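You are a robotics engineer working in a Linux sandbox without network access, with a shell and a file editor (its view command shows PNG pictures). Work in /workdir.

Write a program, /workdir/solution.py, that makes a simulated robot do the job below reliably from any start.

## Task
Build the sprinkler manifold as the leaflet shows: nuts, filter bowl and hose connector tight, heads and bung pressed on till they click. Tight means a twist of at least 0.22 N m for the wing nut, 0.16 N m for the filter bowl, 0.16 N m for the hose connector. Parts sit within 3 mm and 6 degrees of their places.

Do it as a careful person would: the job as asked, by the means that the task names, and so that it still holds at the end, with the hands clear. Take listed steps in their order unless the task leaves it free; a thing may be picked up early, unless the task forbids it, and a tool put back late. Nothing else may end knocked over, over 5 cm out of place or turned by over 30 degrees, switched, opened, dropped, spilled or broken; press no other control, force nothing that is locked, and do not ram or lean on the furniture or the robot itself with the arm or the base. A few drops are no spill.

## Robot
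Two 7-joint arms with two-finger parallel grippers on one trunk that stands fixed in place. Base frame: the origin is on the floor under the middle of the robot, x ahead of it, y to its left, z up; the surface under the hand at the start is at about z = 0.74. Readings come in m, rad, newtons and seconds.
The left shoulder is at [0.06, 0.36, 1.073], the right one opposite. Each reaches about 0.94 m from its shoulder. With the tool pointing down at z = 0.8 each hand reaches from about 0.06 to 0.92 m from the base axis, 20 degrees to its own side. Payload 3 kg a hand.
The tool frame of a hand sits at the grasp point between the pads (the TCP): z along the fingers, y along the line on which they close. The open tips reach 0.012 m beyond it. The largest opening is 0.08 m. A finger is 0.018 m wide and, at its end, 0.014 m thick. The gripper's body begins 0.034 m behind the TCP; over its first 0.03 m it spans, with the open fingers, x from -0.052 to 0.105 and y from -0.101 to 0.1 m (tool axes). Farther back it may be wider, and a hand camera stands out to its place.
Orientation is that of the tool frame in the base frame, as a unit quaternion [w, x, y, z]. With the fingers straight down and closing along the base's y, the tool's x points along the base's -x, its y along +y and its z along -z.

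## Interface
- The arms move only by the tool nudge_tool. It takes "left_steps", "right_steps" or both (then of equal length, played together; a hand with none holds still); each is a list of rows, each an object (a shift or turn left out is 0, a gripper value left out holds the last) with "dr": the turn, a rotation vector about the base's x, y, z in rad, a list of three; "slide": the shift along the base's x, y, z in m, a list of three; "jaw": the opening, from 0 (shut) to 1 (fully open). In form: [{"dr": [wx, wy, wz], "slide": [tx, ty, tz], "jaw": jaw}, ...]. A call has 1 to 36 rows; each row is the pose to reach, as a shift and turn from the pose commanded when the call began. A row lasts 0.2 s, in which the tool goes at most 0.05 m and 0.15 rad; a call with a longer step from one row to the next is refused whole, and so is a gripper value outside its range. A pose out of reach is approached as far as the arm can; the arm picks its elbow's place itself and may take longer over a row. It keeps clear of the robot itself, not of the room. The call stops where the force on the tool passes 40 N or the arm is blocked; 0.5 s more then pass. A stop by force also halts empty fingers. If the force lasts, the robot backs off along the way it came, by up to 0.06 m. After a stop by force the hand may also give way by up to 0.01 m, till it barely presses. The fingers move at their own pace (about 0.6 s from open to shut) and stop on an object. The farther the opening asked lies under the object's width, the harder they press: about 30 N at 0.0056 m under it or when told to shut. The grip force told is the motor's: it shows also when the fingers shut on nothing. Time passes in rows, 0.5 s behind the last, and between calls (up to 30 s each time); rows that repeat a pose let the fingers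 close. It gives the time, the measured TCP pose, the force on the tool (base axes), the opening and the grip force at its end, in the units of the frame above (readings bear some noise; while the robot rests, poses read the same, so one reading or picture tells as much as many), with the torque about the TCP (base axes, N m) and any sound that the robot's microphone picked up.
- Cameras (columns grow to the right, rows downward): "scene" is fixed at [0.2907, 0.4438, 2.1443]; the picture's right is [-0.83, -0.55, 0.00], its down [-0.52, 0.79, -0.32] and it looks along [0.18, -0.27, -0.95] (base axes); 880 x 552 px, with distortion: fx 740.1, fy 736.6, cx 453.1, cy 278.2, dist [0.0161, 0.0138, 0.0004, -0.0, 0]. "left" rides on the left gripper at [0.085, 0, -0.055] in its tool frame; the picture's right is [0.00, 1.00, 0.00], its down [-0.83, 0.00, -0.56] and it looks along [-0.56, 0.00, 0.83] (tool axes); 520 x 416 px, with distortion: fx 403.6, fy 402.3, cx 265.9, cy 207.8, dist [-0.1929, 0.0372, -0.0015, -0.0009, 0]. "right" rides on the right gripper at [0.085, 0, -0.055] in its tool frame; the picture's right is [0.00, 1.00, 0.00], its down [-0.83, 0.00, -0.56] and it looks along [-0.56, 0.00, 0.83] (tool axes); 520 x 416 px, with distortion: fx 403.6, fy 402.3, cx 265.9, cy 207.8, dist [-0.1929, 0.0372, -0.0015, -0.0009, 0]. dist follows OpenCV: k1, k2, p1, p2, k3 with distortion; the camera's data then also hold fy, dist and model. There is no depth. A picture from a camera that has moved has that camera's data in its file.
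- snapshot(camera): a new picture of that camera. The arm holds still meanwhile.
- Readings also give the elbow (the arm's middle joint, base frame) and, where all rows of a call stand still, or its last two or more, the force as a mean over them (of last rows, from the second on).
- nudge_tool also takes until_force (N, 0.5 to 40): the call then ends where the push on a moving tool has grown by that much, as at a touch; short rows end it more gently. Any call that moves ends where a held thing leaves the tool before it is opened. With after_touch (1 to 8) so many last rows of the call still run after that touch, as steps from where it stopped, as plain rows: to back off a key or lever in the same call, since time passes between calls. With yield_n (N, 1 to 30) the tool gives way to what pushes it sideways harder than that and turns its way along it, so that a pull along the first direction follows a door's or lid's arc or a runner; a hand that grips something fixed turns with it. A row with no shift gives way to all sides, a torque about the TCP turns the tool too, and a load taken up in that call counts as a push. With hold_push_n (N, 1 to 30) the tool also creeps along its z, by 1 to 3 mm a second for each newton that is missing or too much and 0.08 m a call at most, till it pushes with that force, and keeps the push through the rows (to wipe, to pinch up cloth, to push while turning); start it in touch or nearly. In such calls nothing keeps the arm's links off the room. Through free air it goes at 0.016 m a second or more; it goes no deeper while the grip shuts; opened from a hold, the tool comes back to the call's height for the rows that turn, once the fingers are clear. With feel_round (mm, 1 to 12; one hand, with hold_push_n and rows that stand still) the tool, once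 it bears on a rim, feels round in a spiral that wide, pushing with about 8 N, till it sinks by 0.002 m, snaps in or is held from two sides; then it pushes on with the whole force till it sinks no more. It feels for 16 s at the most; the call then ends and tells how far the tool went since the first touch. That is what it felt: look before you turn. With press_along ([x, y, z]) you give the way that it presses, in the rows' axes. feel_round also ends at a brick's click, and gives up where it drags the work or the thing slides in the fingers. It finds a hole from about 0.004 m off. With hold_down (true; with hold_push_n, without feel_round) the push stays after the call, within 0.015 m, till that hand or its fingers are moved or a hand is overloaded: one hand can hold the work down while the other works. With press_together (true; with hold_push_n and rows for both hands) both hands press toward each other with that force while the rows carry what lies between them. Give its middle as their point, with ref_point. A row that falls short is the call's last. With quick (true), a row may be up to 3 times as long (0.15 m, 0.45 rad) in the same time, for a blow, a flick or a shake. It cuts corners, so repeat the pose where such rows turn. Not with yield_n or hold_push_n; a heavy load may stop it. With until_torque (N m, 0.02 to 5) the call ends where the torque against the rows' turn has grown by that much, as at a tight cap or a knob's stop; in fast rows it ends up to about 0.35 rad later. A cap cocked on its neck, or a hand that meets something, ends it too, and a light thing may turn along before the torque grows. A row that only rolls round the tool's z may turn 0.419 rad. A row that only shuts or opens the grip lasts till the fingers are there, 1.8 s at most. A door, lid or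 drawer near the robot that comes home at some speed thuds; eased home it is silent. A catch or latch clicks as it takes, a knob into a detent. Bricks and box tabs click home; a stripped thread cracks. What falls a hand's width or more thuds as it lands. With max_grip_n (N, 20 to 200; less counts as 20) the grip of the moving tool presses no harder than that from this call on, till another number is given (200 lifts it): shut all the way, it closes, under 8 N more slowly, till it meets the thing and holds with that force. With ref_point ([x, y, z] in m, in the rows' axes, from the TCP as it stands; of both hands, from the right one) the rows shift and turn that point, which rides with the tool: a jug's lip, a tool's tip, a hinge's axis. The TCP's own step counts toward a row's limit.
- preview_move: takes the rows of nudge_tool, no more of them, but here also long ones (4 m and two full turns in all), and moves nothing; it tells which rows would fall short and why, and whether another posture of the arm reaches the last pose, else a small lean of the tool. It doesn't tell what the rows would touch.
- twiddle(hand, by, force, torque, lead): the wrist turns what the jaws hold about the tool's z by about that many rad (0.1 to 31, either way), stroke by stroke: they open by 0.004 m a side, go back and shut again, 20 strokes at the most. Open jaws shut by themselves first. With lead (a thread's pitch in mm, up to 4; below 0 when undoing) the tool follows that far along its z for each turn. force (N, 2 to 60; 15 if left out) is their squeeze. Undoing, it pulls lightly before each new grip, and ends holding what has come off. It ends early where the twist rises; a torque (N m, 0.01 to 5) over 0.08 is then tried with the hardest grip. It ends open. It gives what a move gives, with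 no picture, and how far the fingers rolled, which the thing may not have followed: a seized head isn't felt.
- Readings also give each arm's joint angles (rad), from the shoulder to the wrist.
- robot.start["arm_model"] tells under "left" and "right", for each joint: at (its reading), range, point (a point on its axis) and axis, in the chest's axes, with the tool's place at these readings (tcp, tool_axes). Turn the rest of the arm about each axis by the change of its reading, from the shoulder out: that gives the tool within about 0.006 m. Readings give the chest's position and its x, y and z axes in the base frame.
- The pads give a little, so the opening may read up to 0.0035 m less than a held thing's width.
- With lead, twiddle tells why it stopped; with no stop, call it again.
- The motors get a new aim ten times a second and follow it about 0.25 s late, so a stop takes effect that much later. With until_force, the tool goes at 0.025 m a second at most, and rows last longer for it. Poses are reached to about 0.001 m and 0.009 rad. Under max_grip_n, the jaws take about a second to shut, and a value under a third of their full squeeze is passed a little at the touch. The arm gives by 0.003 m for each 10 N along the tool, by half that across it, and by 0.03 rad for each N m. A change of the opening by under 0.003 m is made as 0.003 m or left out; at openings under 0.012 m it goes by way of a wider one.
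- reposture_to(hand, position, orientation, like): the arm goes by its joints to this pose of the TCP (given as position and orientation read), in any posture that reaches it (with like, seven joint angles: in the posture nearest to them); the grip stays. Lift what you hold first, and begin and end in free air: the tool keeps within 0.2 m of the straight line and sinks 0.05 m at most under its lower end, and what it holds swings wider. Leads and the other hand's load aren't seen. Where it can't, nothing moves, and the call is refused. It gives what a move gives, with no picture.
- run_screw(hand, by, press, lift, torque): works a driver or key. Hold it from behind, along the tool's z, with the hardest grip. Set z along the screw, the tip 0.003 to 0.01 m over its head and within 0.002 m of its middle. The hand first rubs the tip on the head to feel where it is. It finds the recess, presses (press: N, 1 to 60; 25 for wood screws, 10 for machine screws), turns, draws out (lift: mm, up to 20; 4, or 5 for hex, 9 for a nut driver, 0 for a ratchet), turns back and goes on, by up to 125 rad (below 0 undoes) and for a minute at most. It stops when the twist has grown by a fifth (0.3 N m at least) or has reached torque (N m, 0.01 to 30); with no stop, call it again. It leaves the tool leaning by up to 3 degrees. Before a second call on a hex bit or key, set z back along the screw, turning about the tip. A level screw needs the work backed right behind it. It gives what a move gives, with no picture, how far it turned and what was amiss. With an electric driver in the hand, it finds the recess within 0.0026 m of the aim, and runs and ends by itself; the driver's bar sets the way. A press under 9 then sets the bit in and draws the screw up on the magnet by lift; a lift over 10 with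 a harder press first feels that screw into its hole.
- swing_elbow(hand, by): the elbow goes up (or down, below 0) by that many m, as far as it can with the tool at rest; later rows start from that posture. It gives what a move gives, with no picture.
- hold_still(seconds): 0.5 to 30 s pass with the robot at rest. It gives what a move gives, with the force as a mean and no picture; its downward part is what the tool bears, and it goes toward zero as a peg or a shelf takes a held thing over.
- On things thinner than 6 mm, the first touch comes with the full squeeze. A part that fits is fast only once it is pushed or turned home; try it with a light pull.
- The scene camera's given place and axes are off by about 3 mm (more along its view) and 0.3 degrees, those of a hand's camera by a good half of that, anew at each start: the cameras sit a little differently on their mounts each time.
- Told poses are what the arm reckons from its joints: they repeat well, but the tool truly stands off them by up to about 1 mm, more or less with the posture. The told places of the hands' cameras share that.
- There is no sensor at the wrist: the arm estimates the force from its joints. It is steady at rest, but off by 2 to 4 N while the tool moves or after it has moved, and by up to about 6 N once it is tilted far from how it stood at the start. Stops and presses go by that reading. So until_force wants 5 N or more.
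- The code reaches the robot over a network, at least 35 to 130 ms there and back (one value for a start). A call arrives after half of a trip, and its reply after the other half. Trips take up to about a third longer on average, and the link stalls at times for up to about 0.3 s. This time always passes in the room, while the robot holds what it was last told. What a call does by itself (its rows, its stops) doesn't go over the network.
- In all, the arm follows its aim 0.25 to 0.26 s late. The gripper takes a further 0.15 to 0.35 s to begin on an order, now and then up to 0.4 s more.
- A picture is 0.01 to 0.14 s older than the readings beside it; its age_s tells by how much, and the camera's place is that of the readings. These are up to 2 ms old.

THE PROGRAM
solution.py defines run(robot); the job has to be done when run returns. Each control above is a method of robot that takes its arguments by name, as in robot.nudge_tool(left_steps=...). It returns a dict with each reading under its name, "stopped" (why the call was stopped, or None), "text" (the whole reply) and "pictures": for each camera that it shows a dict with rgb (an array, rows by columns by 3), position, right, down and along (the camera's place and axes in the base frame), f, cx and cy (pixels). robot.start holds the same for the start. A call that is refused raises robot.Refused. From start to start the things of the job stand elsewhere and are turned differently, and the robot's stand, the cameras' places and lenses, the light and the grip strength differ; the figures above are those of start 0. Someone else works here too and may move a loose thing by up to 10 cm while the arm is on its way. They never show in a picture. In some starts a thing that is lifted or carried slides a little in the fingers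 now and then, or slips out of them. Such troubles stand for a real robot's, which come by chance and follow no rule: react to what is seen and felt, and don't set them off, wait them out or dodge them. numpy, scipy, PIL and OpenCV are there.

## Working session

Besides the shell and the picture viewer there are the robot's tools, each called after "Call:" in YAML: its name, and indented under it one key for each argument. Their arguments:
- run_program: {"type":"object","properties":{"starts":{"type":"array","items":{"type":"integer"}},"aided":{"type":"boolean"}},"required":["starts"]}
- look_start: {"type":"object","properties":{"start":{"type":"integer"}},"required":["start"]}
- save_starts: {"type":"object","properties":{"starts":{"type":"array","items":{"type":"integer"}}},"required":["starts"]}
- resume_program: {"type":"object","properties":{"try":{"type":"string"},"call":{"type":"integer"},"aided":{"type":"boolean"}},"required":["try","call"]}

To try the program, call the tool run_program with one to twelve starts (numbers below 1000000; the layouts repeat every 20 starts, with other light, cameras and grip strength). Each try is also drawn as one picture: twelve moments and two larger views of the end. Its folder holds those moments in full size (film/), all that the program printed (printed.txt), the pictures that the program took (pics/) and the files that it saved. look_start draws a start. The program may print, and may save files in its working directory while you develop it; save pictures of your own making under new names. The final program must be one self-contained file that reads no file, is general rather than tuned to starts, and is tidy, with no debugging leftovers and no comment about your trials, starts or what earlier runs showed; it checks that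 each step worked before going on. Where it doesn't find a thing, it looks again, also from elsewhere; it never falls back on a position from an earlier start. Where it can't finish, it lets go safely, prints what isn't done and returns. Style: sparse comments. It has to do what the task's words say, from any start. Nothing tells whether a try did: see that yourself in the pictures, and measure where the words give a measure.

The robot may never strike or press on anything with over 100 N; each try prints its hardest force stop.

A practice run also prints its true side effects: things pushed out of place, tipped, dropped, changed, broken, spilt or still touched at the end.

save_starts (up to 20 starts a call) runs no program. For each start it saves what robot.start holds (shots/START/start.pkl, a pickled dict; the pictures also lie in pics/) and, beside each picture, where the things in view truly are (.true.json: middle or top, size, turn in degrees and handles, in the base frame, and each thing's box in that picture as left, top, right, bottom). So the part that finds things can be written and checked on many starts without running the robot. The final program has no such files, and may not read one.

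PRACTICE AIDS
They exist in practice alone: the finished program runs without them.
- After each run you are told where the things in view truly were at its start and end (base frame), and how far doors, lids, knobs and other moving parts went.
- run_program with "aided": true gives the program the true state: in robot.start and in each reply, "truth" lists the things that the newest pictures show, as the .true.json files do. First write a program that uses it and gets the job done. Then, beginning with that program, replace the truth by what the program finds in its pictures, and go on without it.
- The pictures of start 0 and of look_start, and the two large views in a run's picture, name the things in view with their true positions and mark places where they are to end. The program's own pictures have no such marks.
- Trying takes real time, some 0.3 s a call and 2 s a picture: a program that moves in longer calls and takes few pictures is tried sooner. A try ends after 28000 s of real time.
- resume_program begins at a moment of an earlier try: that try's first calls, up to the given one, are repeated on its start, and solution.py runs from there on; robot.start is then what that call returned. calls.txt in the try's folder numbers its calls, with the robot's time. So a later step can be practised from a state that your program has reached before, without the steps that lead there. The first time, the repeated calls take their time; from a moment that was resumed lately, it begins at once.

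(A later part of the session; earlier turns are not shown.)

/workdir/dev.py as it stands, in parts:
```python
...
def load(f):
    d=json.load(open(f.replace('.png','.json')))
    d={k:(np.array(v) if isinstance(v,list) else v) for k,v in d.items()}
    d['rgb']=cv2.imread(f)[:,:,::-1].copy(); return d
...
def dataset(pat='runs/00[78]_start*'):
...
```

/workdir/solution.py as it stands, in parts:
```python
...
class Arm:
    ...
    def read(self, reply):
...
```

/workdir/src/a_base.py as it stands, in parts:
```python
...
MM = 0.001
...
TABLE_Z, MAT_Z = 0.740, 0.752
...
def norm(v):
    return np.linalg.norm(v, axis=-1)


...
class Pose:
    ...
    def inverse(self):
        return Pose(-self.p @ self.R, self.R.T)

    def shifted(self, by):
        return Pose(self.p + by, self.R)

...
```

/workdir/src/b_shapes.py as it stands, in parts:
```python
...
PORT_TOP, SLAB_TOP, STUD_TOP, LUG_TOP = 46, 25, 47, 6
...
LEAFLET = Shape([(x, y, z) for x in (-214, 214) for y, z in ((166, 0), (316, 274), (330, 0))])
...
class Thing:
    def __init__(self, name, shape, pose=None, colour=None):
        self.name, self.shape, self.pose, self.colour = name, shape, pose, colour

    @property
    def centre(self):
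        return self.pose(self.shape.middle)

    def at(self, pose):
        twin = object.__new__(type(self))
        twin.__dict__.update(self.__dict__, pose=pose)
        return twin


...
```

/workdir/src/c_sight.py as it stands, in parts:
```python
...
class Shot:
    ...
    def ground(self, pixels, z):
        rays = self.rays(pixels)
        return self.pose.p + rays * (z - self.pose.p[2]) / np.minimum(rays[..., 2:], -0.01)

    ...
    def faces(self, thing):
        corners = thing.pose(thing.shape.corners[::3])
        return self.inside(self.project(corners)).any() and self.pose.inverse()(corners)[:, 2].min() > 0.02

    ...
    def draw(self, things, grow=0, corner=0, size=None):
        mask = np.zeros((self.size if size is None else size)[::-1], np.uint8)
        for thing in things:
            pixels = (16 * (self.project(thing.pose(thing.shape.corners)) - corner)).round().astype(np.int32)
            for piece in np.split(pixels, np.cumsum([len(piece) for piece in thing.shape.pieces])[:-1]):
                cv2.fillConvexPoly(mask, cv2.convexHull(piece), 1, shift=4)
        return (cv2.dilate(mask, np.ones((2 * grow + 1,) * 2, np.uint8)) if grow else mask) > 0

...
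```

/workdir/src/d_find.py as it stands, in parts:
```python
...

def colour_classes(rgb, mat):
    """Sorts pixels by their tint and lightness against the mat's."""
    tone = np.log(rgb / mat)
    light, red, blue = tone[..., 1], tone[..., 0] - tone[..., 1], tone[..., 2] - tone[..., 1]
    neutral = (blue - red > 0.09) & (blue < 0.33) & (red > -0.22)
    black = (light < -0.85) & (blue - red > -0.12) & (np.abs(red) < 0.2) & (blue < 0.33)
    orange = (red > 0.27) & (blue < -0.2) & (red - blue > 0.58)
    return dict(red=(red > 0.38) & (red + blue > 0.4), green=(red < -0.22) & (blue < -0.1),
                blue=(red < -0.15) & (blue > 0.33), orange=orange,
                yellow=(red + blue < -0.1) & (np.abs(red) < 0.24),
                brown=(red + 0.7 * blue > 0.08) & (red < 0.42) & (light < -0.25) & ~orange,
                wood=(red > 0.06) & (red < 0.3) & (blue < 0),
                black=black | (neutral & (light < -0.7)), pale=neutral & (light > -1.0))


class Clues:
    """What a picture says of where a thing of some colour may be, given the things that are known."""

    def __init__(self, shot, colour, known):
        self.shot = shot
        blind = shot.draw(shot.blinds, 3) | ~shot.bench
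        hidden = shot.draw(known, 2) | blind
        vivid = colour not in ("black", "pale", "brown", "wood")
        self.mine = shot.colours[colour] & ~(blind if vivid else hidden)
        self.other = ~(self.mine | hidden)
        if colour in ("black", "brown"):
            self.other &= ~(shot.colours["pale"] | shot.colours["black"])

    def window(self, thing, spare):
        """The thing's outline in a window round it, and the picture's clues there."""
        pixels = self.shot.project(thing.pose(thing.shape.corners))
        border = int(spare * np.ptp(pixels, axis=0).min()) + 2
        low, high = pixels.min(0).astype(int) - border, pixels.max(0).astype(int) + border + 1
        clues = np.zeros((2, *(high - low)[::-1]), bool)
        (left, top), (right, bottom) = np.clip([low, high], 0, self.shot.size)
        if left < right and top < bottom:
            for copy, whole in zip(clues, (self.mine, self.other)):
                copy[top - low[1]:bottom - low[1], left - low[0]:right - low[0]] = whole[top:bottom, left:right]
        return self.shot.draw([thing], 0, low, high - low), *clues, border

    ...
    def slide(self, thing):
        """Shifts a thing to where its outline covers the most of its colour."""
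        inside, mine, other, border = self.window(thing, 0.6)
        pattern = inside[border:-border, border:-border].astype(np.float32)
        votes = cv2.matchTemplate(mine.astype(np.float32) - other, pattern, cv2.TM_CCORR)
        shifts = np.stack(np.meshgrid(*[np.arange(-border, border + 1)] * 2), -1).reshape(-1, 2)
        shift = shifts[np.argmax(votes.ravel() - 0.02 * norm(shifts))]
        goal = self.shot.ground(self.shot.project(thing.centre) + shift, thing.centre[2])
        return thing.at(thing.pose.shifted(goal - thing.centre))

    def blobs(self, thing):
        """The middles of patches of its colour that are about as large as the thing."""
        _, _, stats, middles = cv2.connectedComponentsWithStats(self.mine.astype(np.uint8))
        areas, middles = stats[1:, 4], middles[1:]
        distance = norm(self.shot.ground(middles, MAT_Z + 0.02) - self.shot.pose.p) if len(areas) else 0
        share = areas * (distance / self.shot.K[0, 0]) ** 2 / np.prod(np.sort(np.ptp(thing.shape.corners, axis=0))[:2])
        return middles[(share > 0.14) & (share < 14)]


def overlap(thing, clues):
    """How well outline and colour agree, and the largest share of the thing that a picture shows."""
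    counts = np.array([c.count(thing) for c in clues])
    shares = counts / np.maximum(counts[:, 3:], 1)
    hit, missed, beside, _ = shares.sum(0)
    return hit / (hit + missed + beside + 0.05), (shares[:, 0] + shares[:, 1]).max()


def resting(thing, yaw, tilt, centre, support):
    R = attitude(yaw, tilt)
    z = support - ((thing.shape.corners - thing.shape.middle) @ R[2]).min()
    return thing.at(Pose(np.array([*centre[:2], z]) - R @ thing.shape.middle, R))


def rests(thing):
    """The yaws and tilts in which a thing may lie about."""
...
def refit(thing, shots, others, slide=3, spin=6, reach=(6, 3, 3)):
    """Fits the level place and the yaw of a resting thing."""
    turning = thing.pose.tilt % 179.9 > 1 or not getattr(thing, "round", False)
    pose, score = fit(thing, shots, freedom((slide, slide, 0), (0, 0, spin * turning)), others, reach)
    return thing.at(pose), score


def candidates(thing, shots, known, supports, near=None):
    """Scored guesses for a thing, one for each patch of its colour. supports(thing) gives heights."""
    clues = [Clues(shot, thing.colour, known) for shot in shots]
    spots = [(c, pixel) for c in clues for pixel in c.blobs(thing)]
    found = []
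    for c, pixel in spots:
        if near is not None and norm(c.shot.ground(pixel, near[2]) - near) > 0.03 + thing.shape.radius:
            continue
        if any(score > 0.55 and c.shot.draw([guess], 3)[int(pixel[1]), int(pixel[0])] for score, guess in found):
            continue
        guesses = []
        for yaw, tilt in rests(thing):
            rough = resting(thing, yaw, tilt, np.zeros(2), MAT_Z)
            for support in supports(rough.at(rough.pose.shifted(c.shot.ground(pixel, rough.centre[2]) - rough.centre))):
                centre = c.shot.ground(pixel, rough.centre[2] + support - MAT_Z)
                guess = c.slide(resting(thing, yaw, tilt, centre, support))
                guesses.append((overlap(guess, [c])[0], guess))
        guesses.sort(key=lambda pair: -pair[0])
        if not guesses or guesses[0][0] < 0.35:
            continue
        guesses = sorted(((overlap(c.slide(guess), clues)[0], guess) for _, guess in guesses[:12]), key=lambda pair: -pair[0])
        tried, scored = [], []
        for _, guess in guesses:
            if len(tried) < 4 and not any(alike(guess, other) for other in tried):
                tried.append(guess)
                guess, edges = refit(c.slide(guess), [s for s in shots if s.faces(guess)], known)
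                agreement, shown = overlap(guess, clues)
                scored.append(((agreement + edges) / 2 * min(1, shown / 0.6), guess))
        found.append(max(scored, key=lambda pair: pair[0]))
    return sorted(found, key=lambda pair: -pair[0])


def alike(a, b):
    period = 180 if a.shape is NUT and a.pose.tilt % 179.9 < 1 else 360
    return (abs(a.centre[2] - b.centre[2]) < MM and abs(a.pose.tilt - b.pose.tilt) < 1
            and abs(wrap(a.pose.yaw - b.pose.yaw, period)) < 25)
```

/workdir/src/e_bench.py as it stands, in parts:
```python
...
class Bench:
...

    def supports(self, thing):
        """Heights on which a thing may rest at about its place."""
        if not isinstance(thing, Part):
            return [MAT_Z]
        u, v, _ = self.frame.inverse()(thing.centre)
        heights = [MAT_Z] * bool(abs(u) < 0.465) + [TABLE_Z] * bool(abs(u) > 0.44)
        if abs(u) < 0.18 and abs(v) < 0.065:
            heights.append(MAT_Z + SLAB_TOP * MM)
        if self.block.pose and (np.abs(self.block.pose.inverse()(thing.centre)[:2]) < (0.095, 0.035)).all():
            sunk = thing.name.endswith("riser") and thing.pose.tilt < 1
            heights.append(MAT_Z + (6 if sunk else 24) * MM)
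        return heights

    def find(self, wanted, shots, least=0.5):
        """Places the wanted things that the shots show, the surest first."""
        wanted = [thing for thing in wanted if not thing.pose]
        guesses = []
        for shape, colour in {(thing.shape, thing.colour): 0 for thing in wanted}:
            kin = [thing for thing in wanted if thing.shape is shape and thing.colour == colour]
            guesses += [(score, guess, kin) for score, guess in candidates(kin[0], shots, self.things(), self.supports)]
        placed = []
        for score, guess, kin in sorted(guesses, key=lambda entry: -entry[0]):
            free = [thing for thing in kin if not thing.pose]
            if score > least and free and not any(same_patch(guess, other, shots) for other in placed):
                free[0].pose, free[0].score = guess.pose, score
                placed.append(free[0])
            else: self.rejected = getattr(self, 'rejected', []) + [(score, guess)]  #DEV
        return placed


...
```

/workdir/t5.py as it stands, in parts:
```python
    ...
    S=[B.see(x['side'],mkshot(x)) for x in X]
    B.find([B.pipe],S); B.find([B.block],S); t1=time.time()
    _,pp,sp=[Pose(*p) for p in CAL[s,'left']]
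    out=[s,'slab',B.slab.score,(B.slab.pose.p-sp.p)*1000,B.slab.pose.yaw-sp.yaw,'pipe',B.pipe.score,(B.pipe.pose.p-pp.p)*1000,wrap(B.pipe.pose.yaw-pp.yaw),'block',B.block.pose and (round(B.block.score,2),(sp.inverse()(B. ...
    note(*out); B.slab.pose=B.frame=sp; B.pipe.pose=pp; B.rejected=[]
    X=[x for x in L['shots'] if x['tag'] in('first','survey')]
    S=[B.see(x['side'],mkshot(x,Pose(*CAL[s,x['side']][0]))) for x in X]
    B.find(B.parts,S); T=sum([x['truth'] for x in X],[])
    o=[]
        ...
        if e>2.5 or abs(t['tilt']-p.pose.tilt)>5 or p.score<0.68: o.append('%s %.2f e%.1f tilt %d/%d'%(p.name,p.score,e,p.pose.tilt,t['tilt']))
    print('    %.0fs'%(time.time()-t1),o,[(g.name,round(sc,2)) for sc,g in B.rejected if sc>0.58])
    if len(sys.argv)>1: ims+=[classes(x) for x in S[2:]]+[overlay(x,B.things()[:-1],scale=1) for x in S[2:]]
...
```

View /workdir/v/a.png

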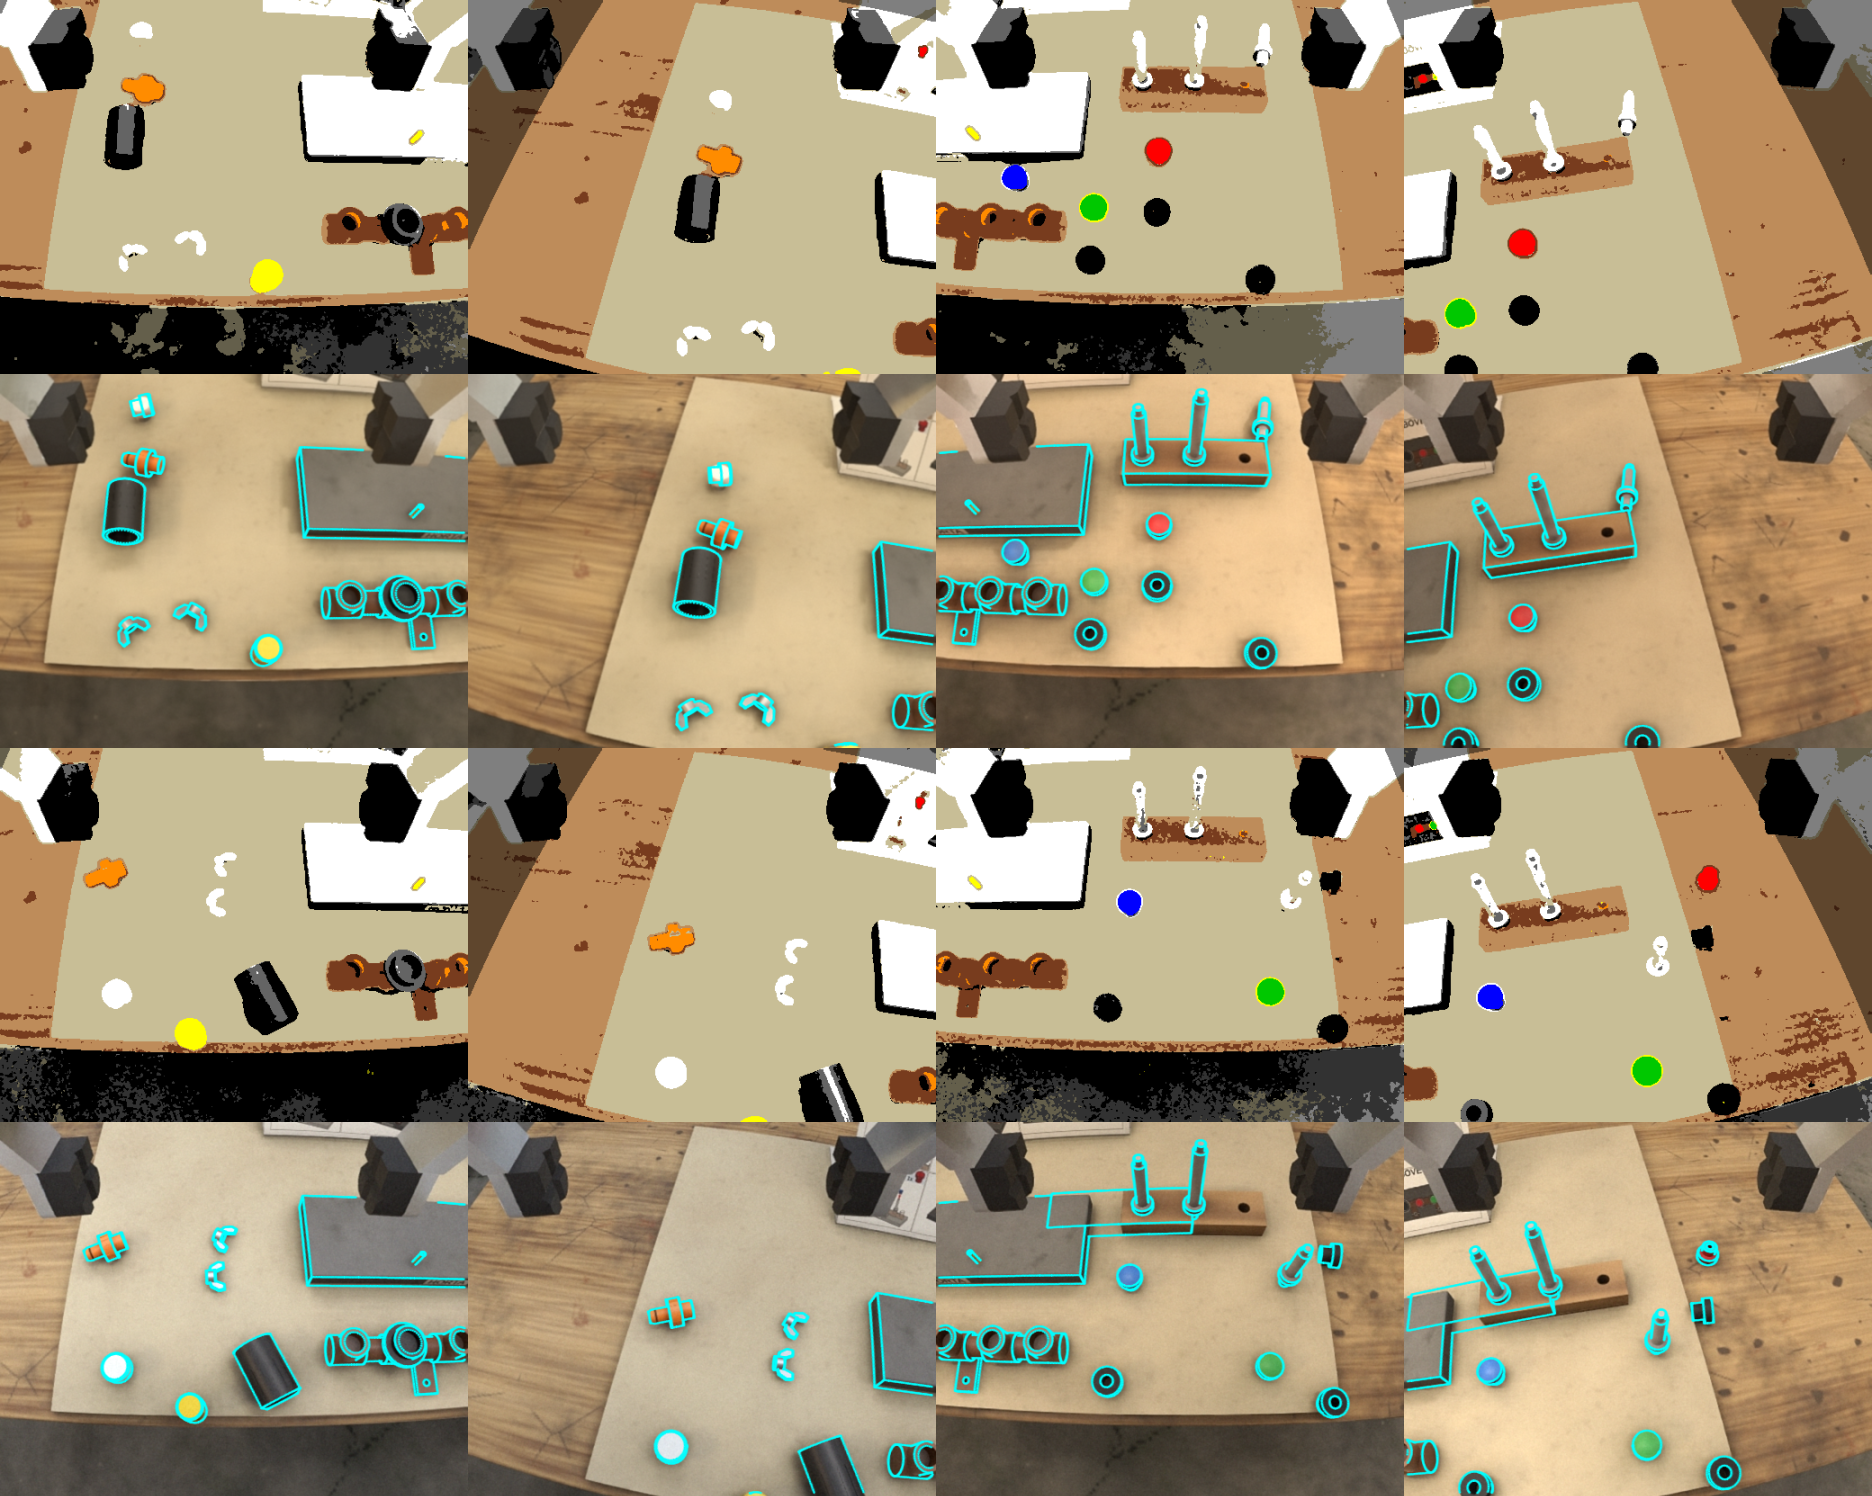

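```bash
cd /workdir && ./py - <<'EOF'
import re
p='src/d_find.py'
s=open(p).read()
a=s.index('def colour_classes'); b=s.index('    def window')
s=s[:a]+'''def colour_classes(rgb, mat):
    """Sorts pixels by their tint and lightness against the mat's."""
    tone = np.log(rgb / mat)
    light, red, blue = tone[..., 1], tone[..., 0] - tone[..., 1], tone[..., 2] - tone[..., 1]
    plain = (blue < 0.33) & (np.abs(red) < 0.22)
    neutral, dull = plain & (blue - red > 0.075), plain & (blue - red > -0.12)
    orange = (red > 0.27) & (blue < -0.2) & (red - blue > 0.58)
    around = cv2.medianBlur(np.uint8(np.clip(128 + 100 * light[::4, ::4], 0, 255)), 25)
    shaded = dull & (light < cv2.resize(around / 100 - 1.28, light.shape[::-1]) - 0.22)
    return dict(red=(red > 0.38) & (red + blue > 0.4), green=(red < -0.22) & (blue < -0.1),
                blue=(red < -0.15) & (blue > 0.33), orange=orange,
                yellow=(red + blue < -0.1) & (np.abs(red) < 0.24),
                brown=(red + 0.7 * blue > 0.08) & (red < 0.42) & (light < -0.25) & ~orange,
                wood=(red > 0.06) & (red < 0.3) & (blue < 0),
                black=(dull & (light < -0.85)) | (neutral & (light < -0.7)),
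                pale=(neutral | (shaded & (blue - red > 0.035))) & (light > -1.0),
                doubtful=(neutral | (shaded & (blue - red > -0.05))) & (light > -1.0))


class Clues:
    """What a picture says of where a thing of some colour may be, given the things that are known."""

    def __init__(self, shot, colour, known):
        self.shot = shot
        blind = shot.draw(shot.blinds, 3) | ~shot.bench
        if colour in ("black", "pale", "brown", "wood"):
            blind |= shot.draw(known, 2)
            hidden = blind | shot.colours["doubtful"]
        else:
            blind |= shot.draw([thing for thing in known if thing.shape is LEAFLET], 2)
            hidden = blind | shot.draw(known, 2)
        self.mine = shot.colours[colour] & ~blind
        self.other = ~(self.mine | hidden)

'''+s[b:]
a=s.index('def candidates'); b=s.index('def alike')
s=s[:a]+'''def candidates(thing, shots, known, supports, near=None):
    """Scored guesses for a thing, one for each patch of its colour. supports(thing) gives heights."""
    clues = [Clues(shot, thing.colour, known) for shot in shots]
    found, spent = [], []
    for c, pixel, place in sorted((blob for c in clues for blob in c.blobs(thing)), key=lambda blob: blob[0].cut(blob[1])):
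        if near is not None and norm((place - near)[:2]) > 0.035 + thing.shape.radius:
            continue
        if any(c.shot.draw([guess], 3)[int(pixel[1]), int(pixel[0])] for guess in spent):
            continue
        guesses = []
        for yaw, tilt in rests(thing):
            rough = resting(thing, yaw, tilt, place, MAT_Z)
            for support in supports(rough):
                centre = c.shot.ground(pixel, rough.centre[2] + support - MAT_Z)
                guesses.append(c.slide(resting(thing, yaw, tilt, centre, support)))
        guesses.sort(key=lambda pair: -pair[0])
        guesses = [c.slide(guess)[1] for rank, (_, guess) in enumerate(guesses) if rank < 10 or
                   (guess.pose.tilt % 179.9 < 1 and getattr(thing, "round", False))]
        guesses = sorted(((overlap(guess, clues)[0], guess) for guess in guesses), key=lambda pair: -pair[0])
        tried, scored = [], []
        for agreement, guess in guesses:
            if len(tried) < 5 and agreement > max(0.33, guesses[0][0] - 0.25) and not any(alike(guess, t) for t in tried):
                tried.append(guess)
                scored.append(judged(guess, clues, known))
        if scored:
            found.append(max(scored, key=lambda pair: pair[0]))
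            spent += [found[-1][1]] * bool(found[-1][0] > 0.5)
    return sorted(found, key=lambda pair: -pair[0])


def judged(guess, clues, known, **options):
    guess, edges = refit(guess, [c.shot for c in clues if c.shot.faces(guess)], known, **options)
    agreement, shown = overlap(guess, clues)
    return (agreement + edges) / 2 * min(1, shown / 0.6), guess


'''+s[b:]
s=s.replace('''        """Shifts a thing to where its outline covers the most of its colour."""''','''        """Shifts a thing to where its outline covers the most of its colour; also tells how much that is."""''')
s=s.replace('''        return thing.at(thing.pose.shifted(goal - thing.centre))
''','''        return votes.max(), thing.at(thing.pose.shifted(goal - thing.centre))
''')
s=s.replace('''        return middles[(share > 0.14) & (share < 14)]
''','''        return [(self, pixel, self.shot.ground(pixel, MAT_Z + 0.015)) for pixel in middles[(share > 0.14) & (share < 14)]]

    def cut(self, pixel):
        """How far out a pixel lies, where things are more likely cut off."""
        return np.abs(pixel / self.shot.size - (0.5, 0.42)).max()
''')
s=s.replace("return hit / (hit + missed + beside + 0.05), (shares[:, 0] + shares[:, 1]).max()","return hit / (hit + missed + beside + 0.05), (shares[:, 0] + shares[:, 1]).max()")
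open(p,'w').write(s)
p='t5.py'
s=open(p).read()
s=s.replace("B.find([B.block],S); t1=time.time()","t1=time.time()")
s=s.replace("'block',B.block.pose and (round(B.block.score,2),(sp.inverse()(B.block.pose.p)*1000).round()),","")
s=s.replace("in('first','survey')]","in('survey',)]").replace("B.find(B.parts,S);","B.find([B.block],S); B.find(B.parts,S);").replace("    o=[]","    o=['block %.2f %s'%(B.block.score,(sp.inverse()(B.block.pose.p)*1000).round()[:2])]").replace("S[2:]","S").replace("round(sc,2)","round(float(sc),2)")
open(p,'w').write(s)
EOF
./py -m cProfile -s tottime t5.py 20 | head -30
```

```text
20 slab 0.77 [-0.03 -2.78  0.  ] 0.17 pipe 0.62 [-2.14 -2.58  0.  ] 0.52 6.03
    25s ['block 0.87 [296.  35.]', 'medium riser 0.55 e7.1 tilt 0/0', 'long riser 0.67 e7.1 tilt 0/0'] [('medium riser', 0.62), ('long riser', 0.59)]
         7223239 function calls (7207983 primitive calls) in 31.995 seconds

   Ordered by: internal time

   ncalls  tottime  percall  cumtime  percall filename:lineno(function)
     5238    3.952    0.001    3.952    0.001 {matchTemplate}
   257190    3.241    0.000    3.241    0.000 {method 'reduce' of 'numpy.ufunc' objects}
    42031    2.558    0.000    4.881    0.000 c_sight.py:28(project)
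     1095    2.517    0.002    4.329    0.004 c_sight.py:94(align)
    16120    1.663    0.000    4.215    0.000 b_shapes.py:74(hides)
   144724    0.912    0.000    0.959    0.000 a_base.py:69(__call__)
    95491    0.819    0.000    2.571    0.000 _linalg.py:2623(norm)
     4264    0.803    0.000    0.803    0.000 {remap}
     2132    0.553    0.000    2.544    0.001 c_sight.py:80(edginess)
    47643    0.548    0.000    0.616    0.000 shape_base.py:380(stack)
   106952    0.508    0.000    0.508    0.000 {method 'astype' of 'numpy.ndarray' objects}
    18252    0.482    0.000    1.483    0.000 numeric.py:1556(cross)
    35195    0.457    0.000    0.543    0.000 _methods.py:98(_clip)
     8533    0.455    0.000    4.397    0.001 d_find.py:37(window)
     5238    0.407    0.000   10.110    0.002 d_find.py:57(slide)
     2498    0.381    0.000    0.381    0.000 {built-in method scipy.ndimage._nd_image.correlate1d}
    71381    0.357    0.000    0.553    0.000 a_base.py:75(inverse)
   111232    0.352    0.000    0.537    0.000 numeric.py:1420(normalize_axis_tuple)
    16297    0.319    0.000    0.319    0.000 a_base.py:27(turn)
     8881    0.291    0.000    2.337    0.000 c_sight.py:61(draw)
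       13    0.284    0.022    0.503    0.039 b_shapes.py:37(edges)
     2221    0.274    0.000    1.148    0.001 b_shapes.py:66(outline)
    20865    0.270    0.000    0.270    0.000 {method 'round' of 'numpy.ndarray' objects}
```

```bash
cd /workdir && ./py - <<'EOF'
p='src/d_find.py'
s=open(p).read()
s=s.replace('''        if colour in ("black", "pale", "brown", "wood"):
            blind |= shot.draw(known, 2)
            hidden = blind | shot.colours["doubtful"]
        else:
            blind |= shot.draw([thing for thing in known if thing.shape is LEAFLET], 2)
            hidden = blind | shot.draw(known, 2)
        self.mine = shot.colours[colour] & ~blind
        self.other = ~(self.mine | hidden)
''','''        similar = MISTAKEN_FOR.get(colour, ())
        self.mine = shot.colours[colour] & ~blind & ~shot.draw([t for t in known if t.colour in (None, *similar)], 2)
        self.other = ~(self.mine | blind | shot.draw(known, 2) | (shot.colours["doubtful"] & bool(similar)))
''')
s=s.replace('''class Clues:''','''MISTAKEN_FOR = dict(pale=("pale", "black", "brown", "blue"), black=("pale", "black", "brown", "wood"),
                    brown=("wood", "orange", "red"), wood=("brown", "orange"))


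class Clues:''')
s=s.replace('''        share = areas * (distance / self.shot.K[0, 0]) ** 2 / np.prod(np.sort(np.ptp(thing.shape.corners, axis=0))[:2])
        return [(self, pixel, self.shot.ground(pixel, MAT_Z + 0.015)) for pixel in middles[(share > 0.14) & (share < 14)]]
''','''        areas = areas * (distance / self.shot.K[0, 0]) ** 2
        a, b, c = np.sort(np.ptp(thing.shape.corners, axis=0))
        fitting = (areas > 0.2 * a * b) & (areas < 4 * b * c)
        return [(self, pixel, self.shot.ground(pixel, MAT_Z + 0.015)) for pixel in middles[fitting]]
''')
s=s.replace('''            rough = resting(thing, yaw, tilt, place, MAT_Z)
            for support in supports(rough):
''','''            rough = resting(thing, yaw, tilt, place, MAT_Z)
            rough = resting(thing, yaw, tilt, c.shot.ground(pixel, rough.centre[2]), MAT_Z)
            for support in supports(rough, 0.025):
''')
s=s.replace('''        guesses = sorted(((overlap(guess, clues)[0], guess) for guess in guesses), key=lambda pair: -pair[0])
''','''        guesses = [guess for guess in guesses if np.isclose(supports(guess, 0.006), guess.bottom, atol=MM).any()]
        guesses = sorted(((overlap(guess, clues)[0], guess) for guess in guesses), key=lambda pair: -pair[0])
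''')
open(p,'w').write(s)
p='src/b_shapes.py'
s=open(p).read()
s=s.replace('''    def at(self, pose):''','''    @property
    def bottom(self):
        return self.pose(self.shape.corners)[:, 2].min()

    def at(self, pose):''')
open(p,'w').write(s)
p='src/e_bench.py'
s=open(p).read()
a=s.index('    def supports'); b=s.index('    def find')
s=s[:a]+'''    def supports(self, thing, doubt):
        """Heights on which a thing may rest, when its place is known to within some doubt."""
        if not isinstance(thing, Part):
            return [MAT_Z]
        sunk = thing.name.endswith("riser") and thing.pose.tilt < 1
        heights = []
        for pose, half, top in ((self.block.pose, (0.085, 0.025), 6 if sunk else 24),
                                (self.slab.pose, (0.17, 0.055), SLAB_TOP), (self.frame, (0.45, 1), 0)):
            beyond = (np.abs(pose.inverse()(thing.centre)[:2]) - half).max() if pose else 1
            if beyond < doubt:
                heights.append(MAT_Z + top * MM)
            if beyond < -doubt:
                return heights
        return heights + [TABLE_Z]

'''+s[b:]
open(p,'w').write(s)
EOF
./py t5.py 20,21,22,24,25,27 > v/o1.txt 2>&1 & ./py t5.py 29,31,32,35,37,38 > v/o2.txt 2>&1; wait; cat v/o1.txt v/o2.txt
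```

```text
20 slab 0.61 [ 5.93 -1.81  0.  ] -4.63 pipe 0.62 [-2.14 -2.58  0.  ] 0.52 4.33
    20s ['block 0.87 [296.  35.]'] [('medium riser', 0.67), ('short riser', 0.65), ('short riser', 0.64), ('medium riser', 0.62), ('long riser', 0.6)]
21 slab 0.82 [-0.09 -1.16  0.  ] 0.23 pipe 0.68 [-0.56 -0.66  0.  ] 0.29 3.63
    24s ['block 0.83 [295.  36.]'] [('medium riser', 0.68), ('short riser', 0.65), ('short riser', 0.64)]
22 slab 0.82 [ 0.92 -1.36  0.  ] -0.34 pipe 0.59 [-0.44 -0.79  0.  ] -1.78 6.67
    20s ['block 0.84 [296.  33.]'] [('medium riser', 0.65), ('short riser', 0.64), ('short riser', 0.62), ('medium riser', 0.61), ('long riser', 0.6)]
24 slab 0.82 [2.58 0.27 0.  ] -0.05 pipe 0.73 [ 1.13 -0.21  0.  ] 0.04 4.08
    22s ['block 0.87 [295.  36.]', 'filter screen 0.83 e0.9 tilt 180/0'] [('medium riser', 0.7), ('short riser', 0.68), ('short riser', 0.66), ('medium riser', 0.63)]
25 slab 0.68 [ 3.65 -1.81  0.  ] 3.1 pipe 0.68 [-0.78 -2.97  0.  ] 0.07 6.86
    19s ['block 0.83 [295.  35.]'] [('medium riser', 0.69), ('short riser', 0.68), ('short riser', 0.67), ('medium riser', 0.59), ('bung', 0.58)]
27 slab 0.78 [-2.99 -2.64  0.  ] 0.19 pipe 0.69 [-3.38 -2.15  0.  ] 0.16 6.97
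    17s ['block 0.85 [294.  35.]'] [('medium riser', 0.71), ('short riser', 0.69), ('short riser', 0.64), ('bung', 0.6), ('medium riser', 0.58)]
29 slab 0.83 [ 2.85 -1.78 -0.  ] -0.12 pipe 0.68 [ 1.36 -1.61  0.  ] -0.22 6.06
    20s ['block 0.88 [296.  34.]', 'filter screen 0.83 e1.1 tilt 180/0'] [('filter bowl', 0.87), ('medium riser', 0.67), ('short riser', 0.67), ('short riser', 0.66), ('medium riser', 0.62)]
31 slab 0.83 [ 1.96 -3.63 -0.  ] -0.17 pipe 0.72 [ 0.49 -4.14  0.  ] -0.09 3.94
    16s ['block 0.88 [297.  34.]', 'right wing nut 0.65 e0.6 tilt 89/90', 'filter screen 0.84 e0.5 tilt 180/0', 'red head 0.84 e2.5 tilt 0/0'] [('medium riser', 0.7), ('short riser', 0.7), ('medium riser', 0.69), ('short riser', 0.68), ('medium riser', 0.61), ('short riser', 0.59), ('long riser', 0.59)]
32 slab 0.8 [-1.26 -2.01  0.  ] -0.09 pipe 0.67 [-2.5 -1.   0. ] 0.01 3.5
    21s ['block 0.82 [295.  34.]', 'short riser 0.59 e40.8 tilt 0/0', 'long riser 0.55 e40.6 tilt 0/0'] [('short riser', 0.65), ('medium riser', 0.63)]
35 slab 0.8 [ 2.25 -3.18  0.  ] 0.09 pipe 0.59 [-0.24  0.18  0.  ] 0.16 4.21
    20s ['block 0.87 [296.  35.]'] [('medium riser', 0.72), ('medium riser', 0.68), ('short riser', 0.65), ('short riser', 0.65), ('bung', 0.59)]
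37 slab 0.81 [-0.59 -0.08  0.  ] -0.16 pipe 0.71 [-1.52  0.82 -0.  ] -0.07 3.51
    24s ['block 0.87 [295.  35.]', 'red head 0.81 e12.8 tilt 0/0'] [('medium riser', 0.71), ('short riser', 0.68), ('short riser', 0.63), ('medium riser', 0.63), ('bung', 0.58)]
38 slab 0.7 [ 4.49 -3.3   0.  ] -0.52 pipe 0.63 [ 2.04 -1.45  0.  ] -0.62 6.93
    21s ['block 0.87 [296.  34.]', 'filter screen 0.80 e0.9 tilt 180/0'] [('medium riser', 0.7), ('short riser', 0.67), ('short riser', 0.65)]
```

```bash
cd /workdir && ./py t5.py 32,37 >/dev/null; ./py - <<'EOF'
import cv2
im=cv2.imread('v/a.png'); h,w=im.shape[:2]
cv2.imwrite('v/a.png',im[:,w//2:])
EOF
```

```text
(no output)
```

View /workdir/v/a.png

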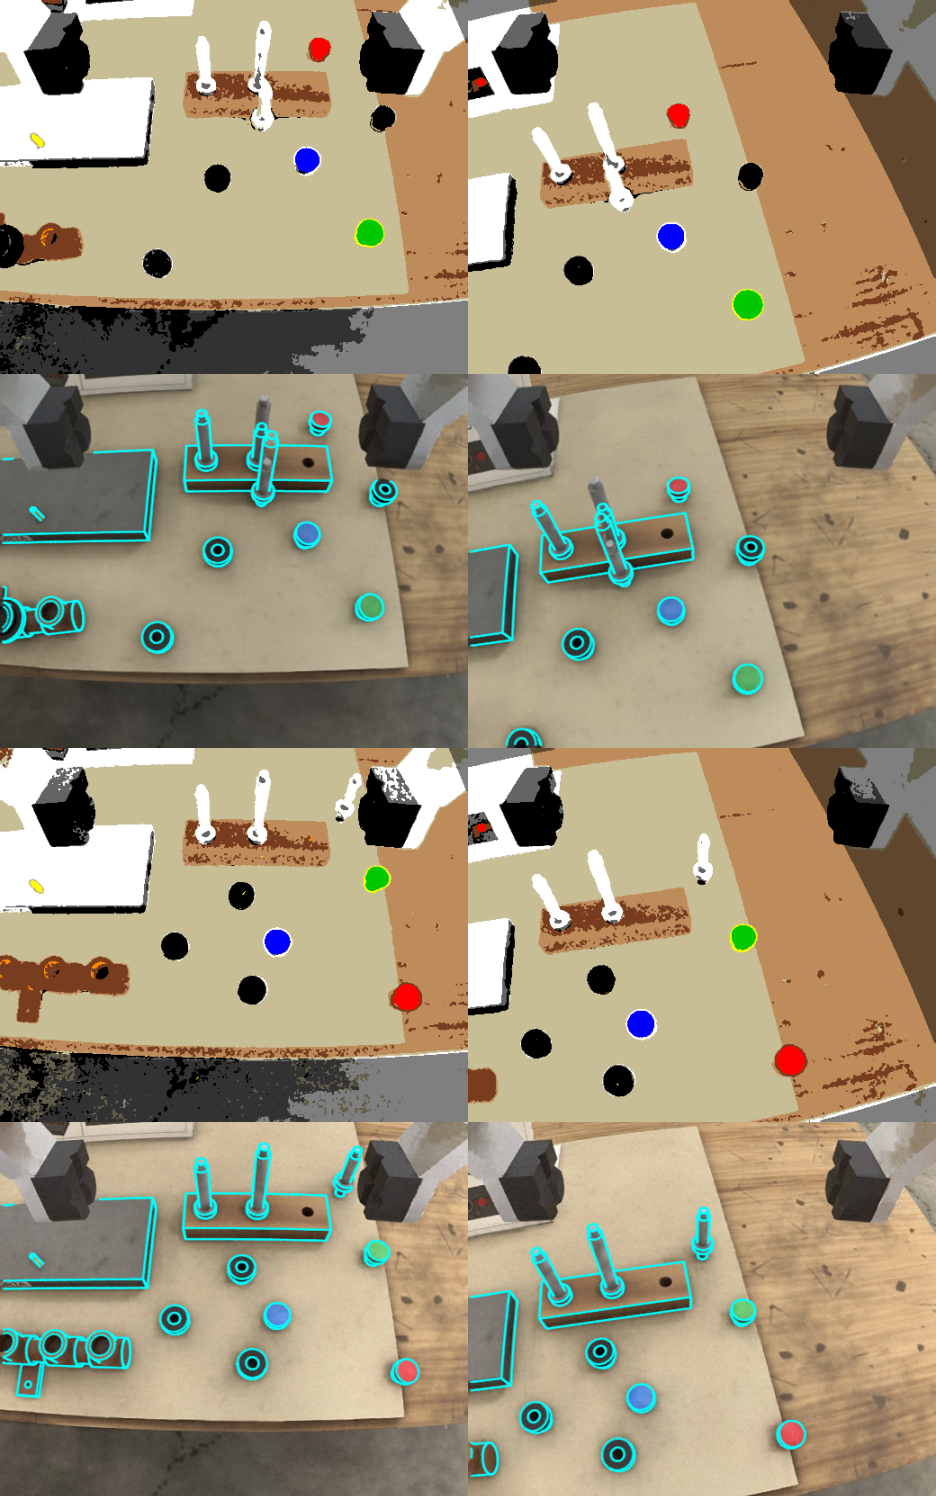

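```bash
cd /workdir && ./py - <<'EOF'
from vis import *
D=dataset()
for s,L in D.items():
    T=L['T']; import collections
    c=collections.Counter(t['name'] for t in T)
    for n,k in c.items():
        if k>{'wing nut':2,'rubber grommet':3}.get(n,1): print(s,n,[(t['centre'],t['yaw'],t['tilt']) for t in T if t['name']==n])
m=pickle.load(open('shots/3/start.pkl','rb'))
print(m.keys()); print(m['arm_model']['left'])
EOF
```

```text
20 blue sprinkler head [([0.584, -0.091, 0.765], -14.0, 0), ([0.577, -0.042, 0.765], -18.0, 0)]
27 flushing bung [([0.575, 0.252, 0.765], 49.0, 0), ([0.594, 0.256, 0.765], 48.0, 0), ([0.658, 0.268, 0.765], 42.0, 0)]
dict_keys(['stopped', 'text', 't', 'left_position', 'left_orientation', 'left_force', 'left_ft_torque', 'left_opening', 'left_gripper_force', 'left_joint angles', 'left_elbow', 'right_position', 'right_orientation', 'right_force', 'right_ft_torque', 'right_opening', 'right_gripper_force', 'right_joint angles', 'right_elbow', 'chest position', 'chest axes', 'pictures', 'arm_model'])
{'at': [0.31974, -0.18518, 0.09809, 2.28411, 0.02077, 1.04214, 0.40509], 'range': [[-2.86234, 2.86234], [-1.72788, 1.72788], [-2.86234, 2.86234], [0.10472, 3.03687], [-2.86234, 2.86234], [-0.57596, 3.12414], [-3.64774, 2.07694]], 'point': [[0.06, 0.36, 0.0], [0.06, 0.36, 0.0], [0.0047, 0.3783, 0.3106], [0.0788, 0.3453, 0.3257], [0.421, 0.1964, 0.2032], [0.421, 0.1964, 0.2032], [0.5019, 0.1617, 0.0962]], 'axis': [[0.0, 0.0, -1.0], [0.3143, 0.9493, 0.0], [0.1749, -0.0579, -0.9829], [0.4042, 0.9145, 0.018], [-0.7934, 0.3407, 0.5045], [0.3946, 0.9188, 0.0001], [0.0, -0.0001, 1.0]], 'slides': [False, False, False, False, False, False, False], 'tcp': [0.5019, 0.1617, -0.0038], 'tool_axes': [[-1.0, 0.0006, 0.0], [0.0006, 1.0, 0.0002], [0.0, 0.0001, -1.0]]}
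```

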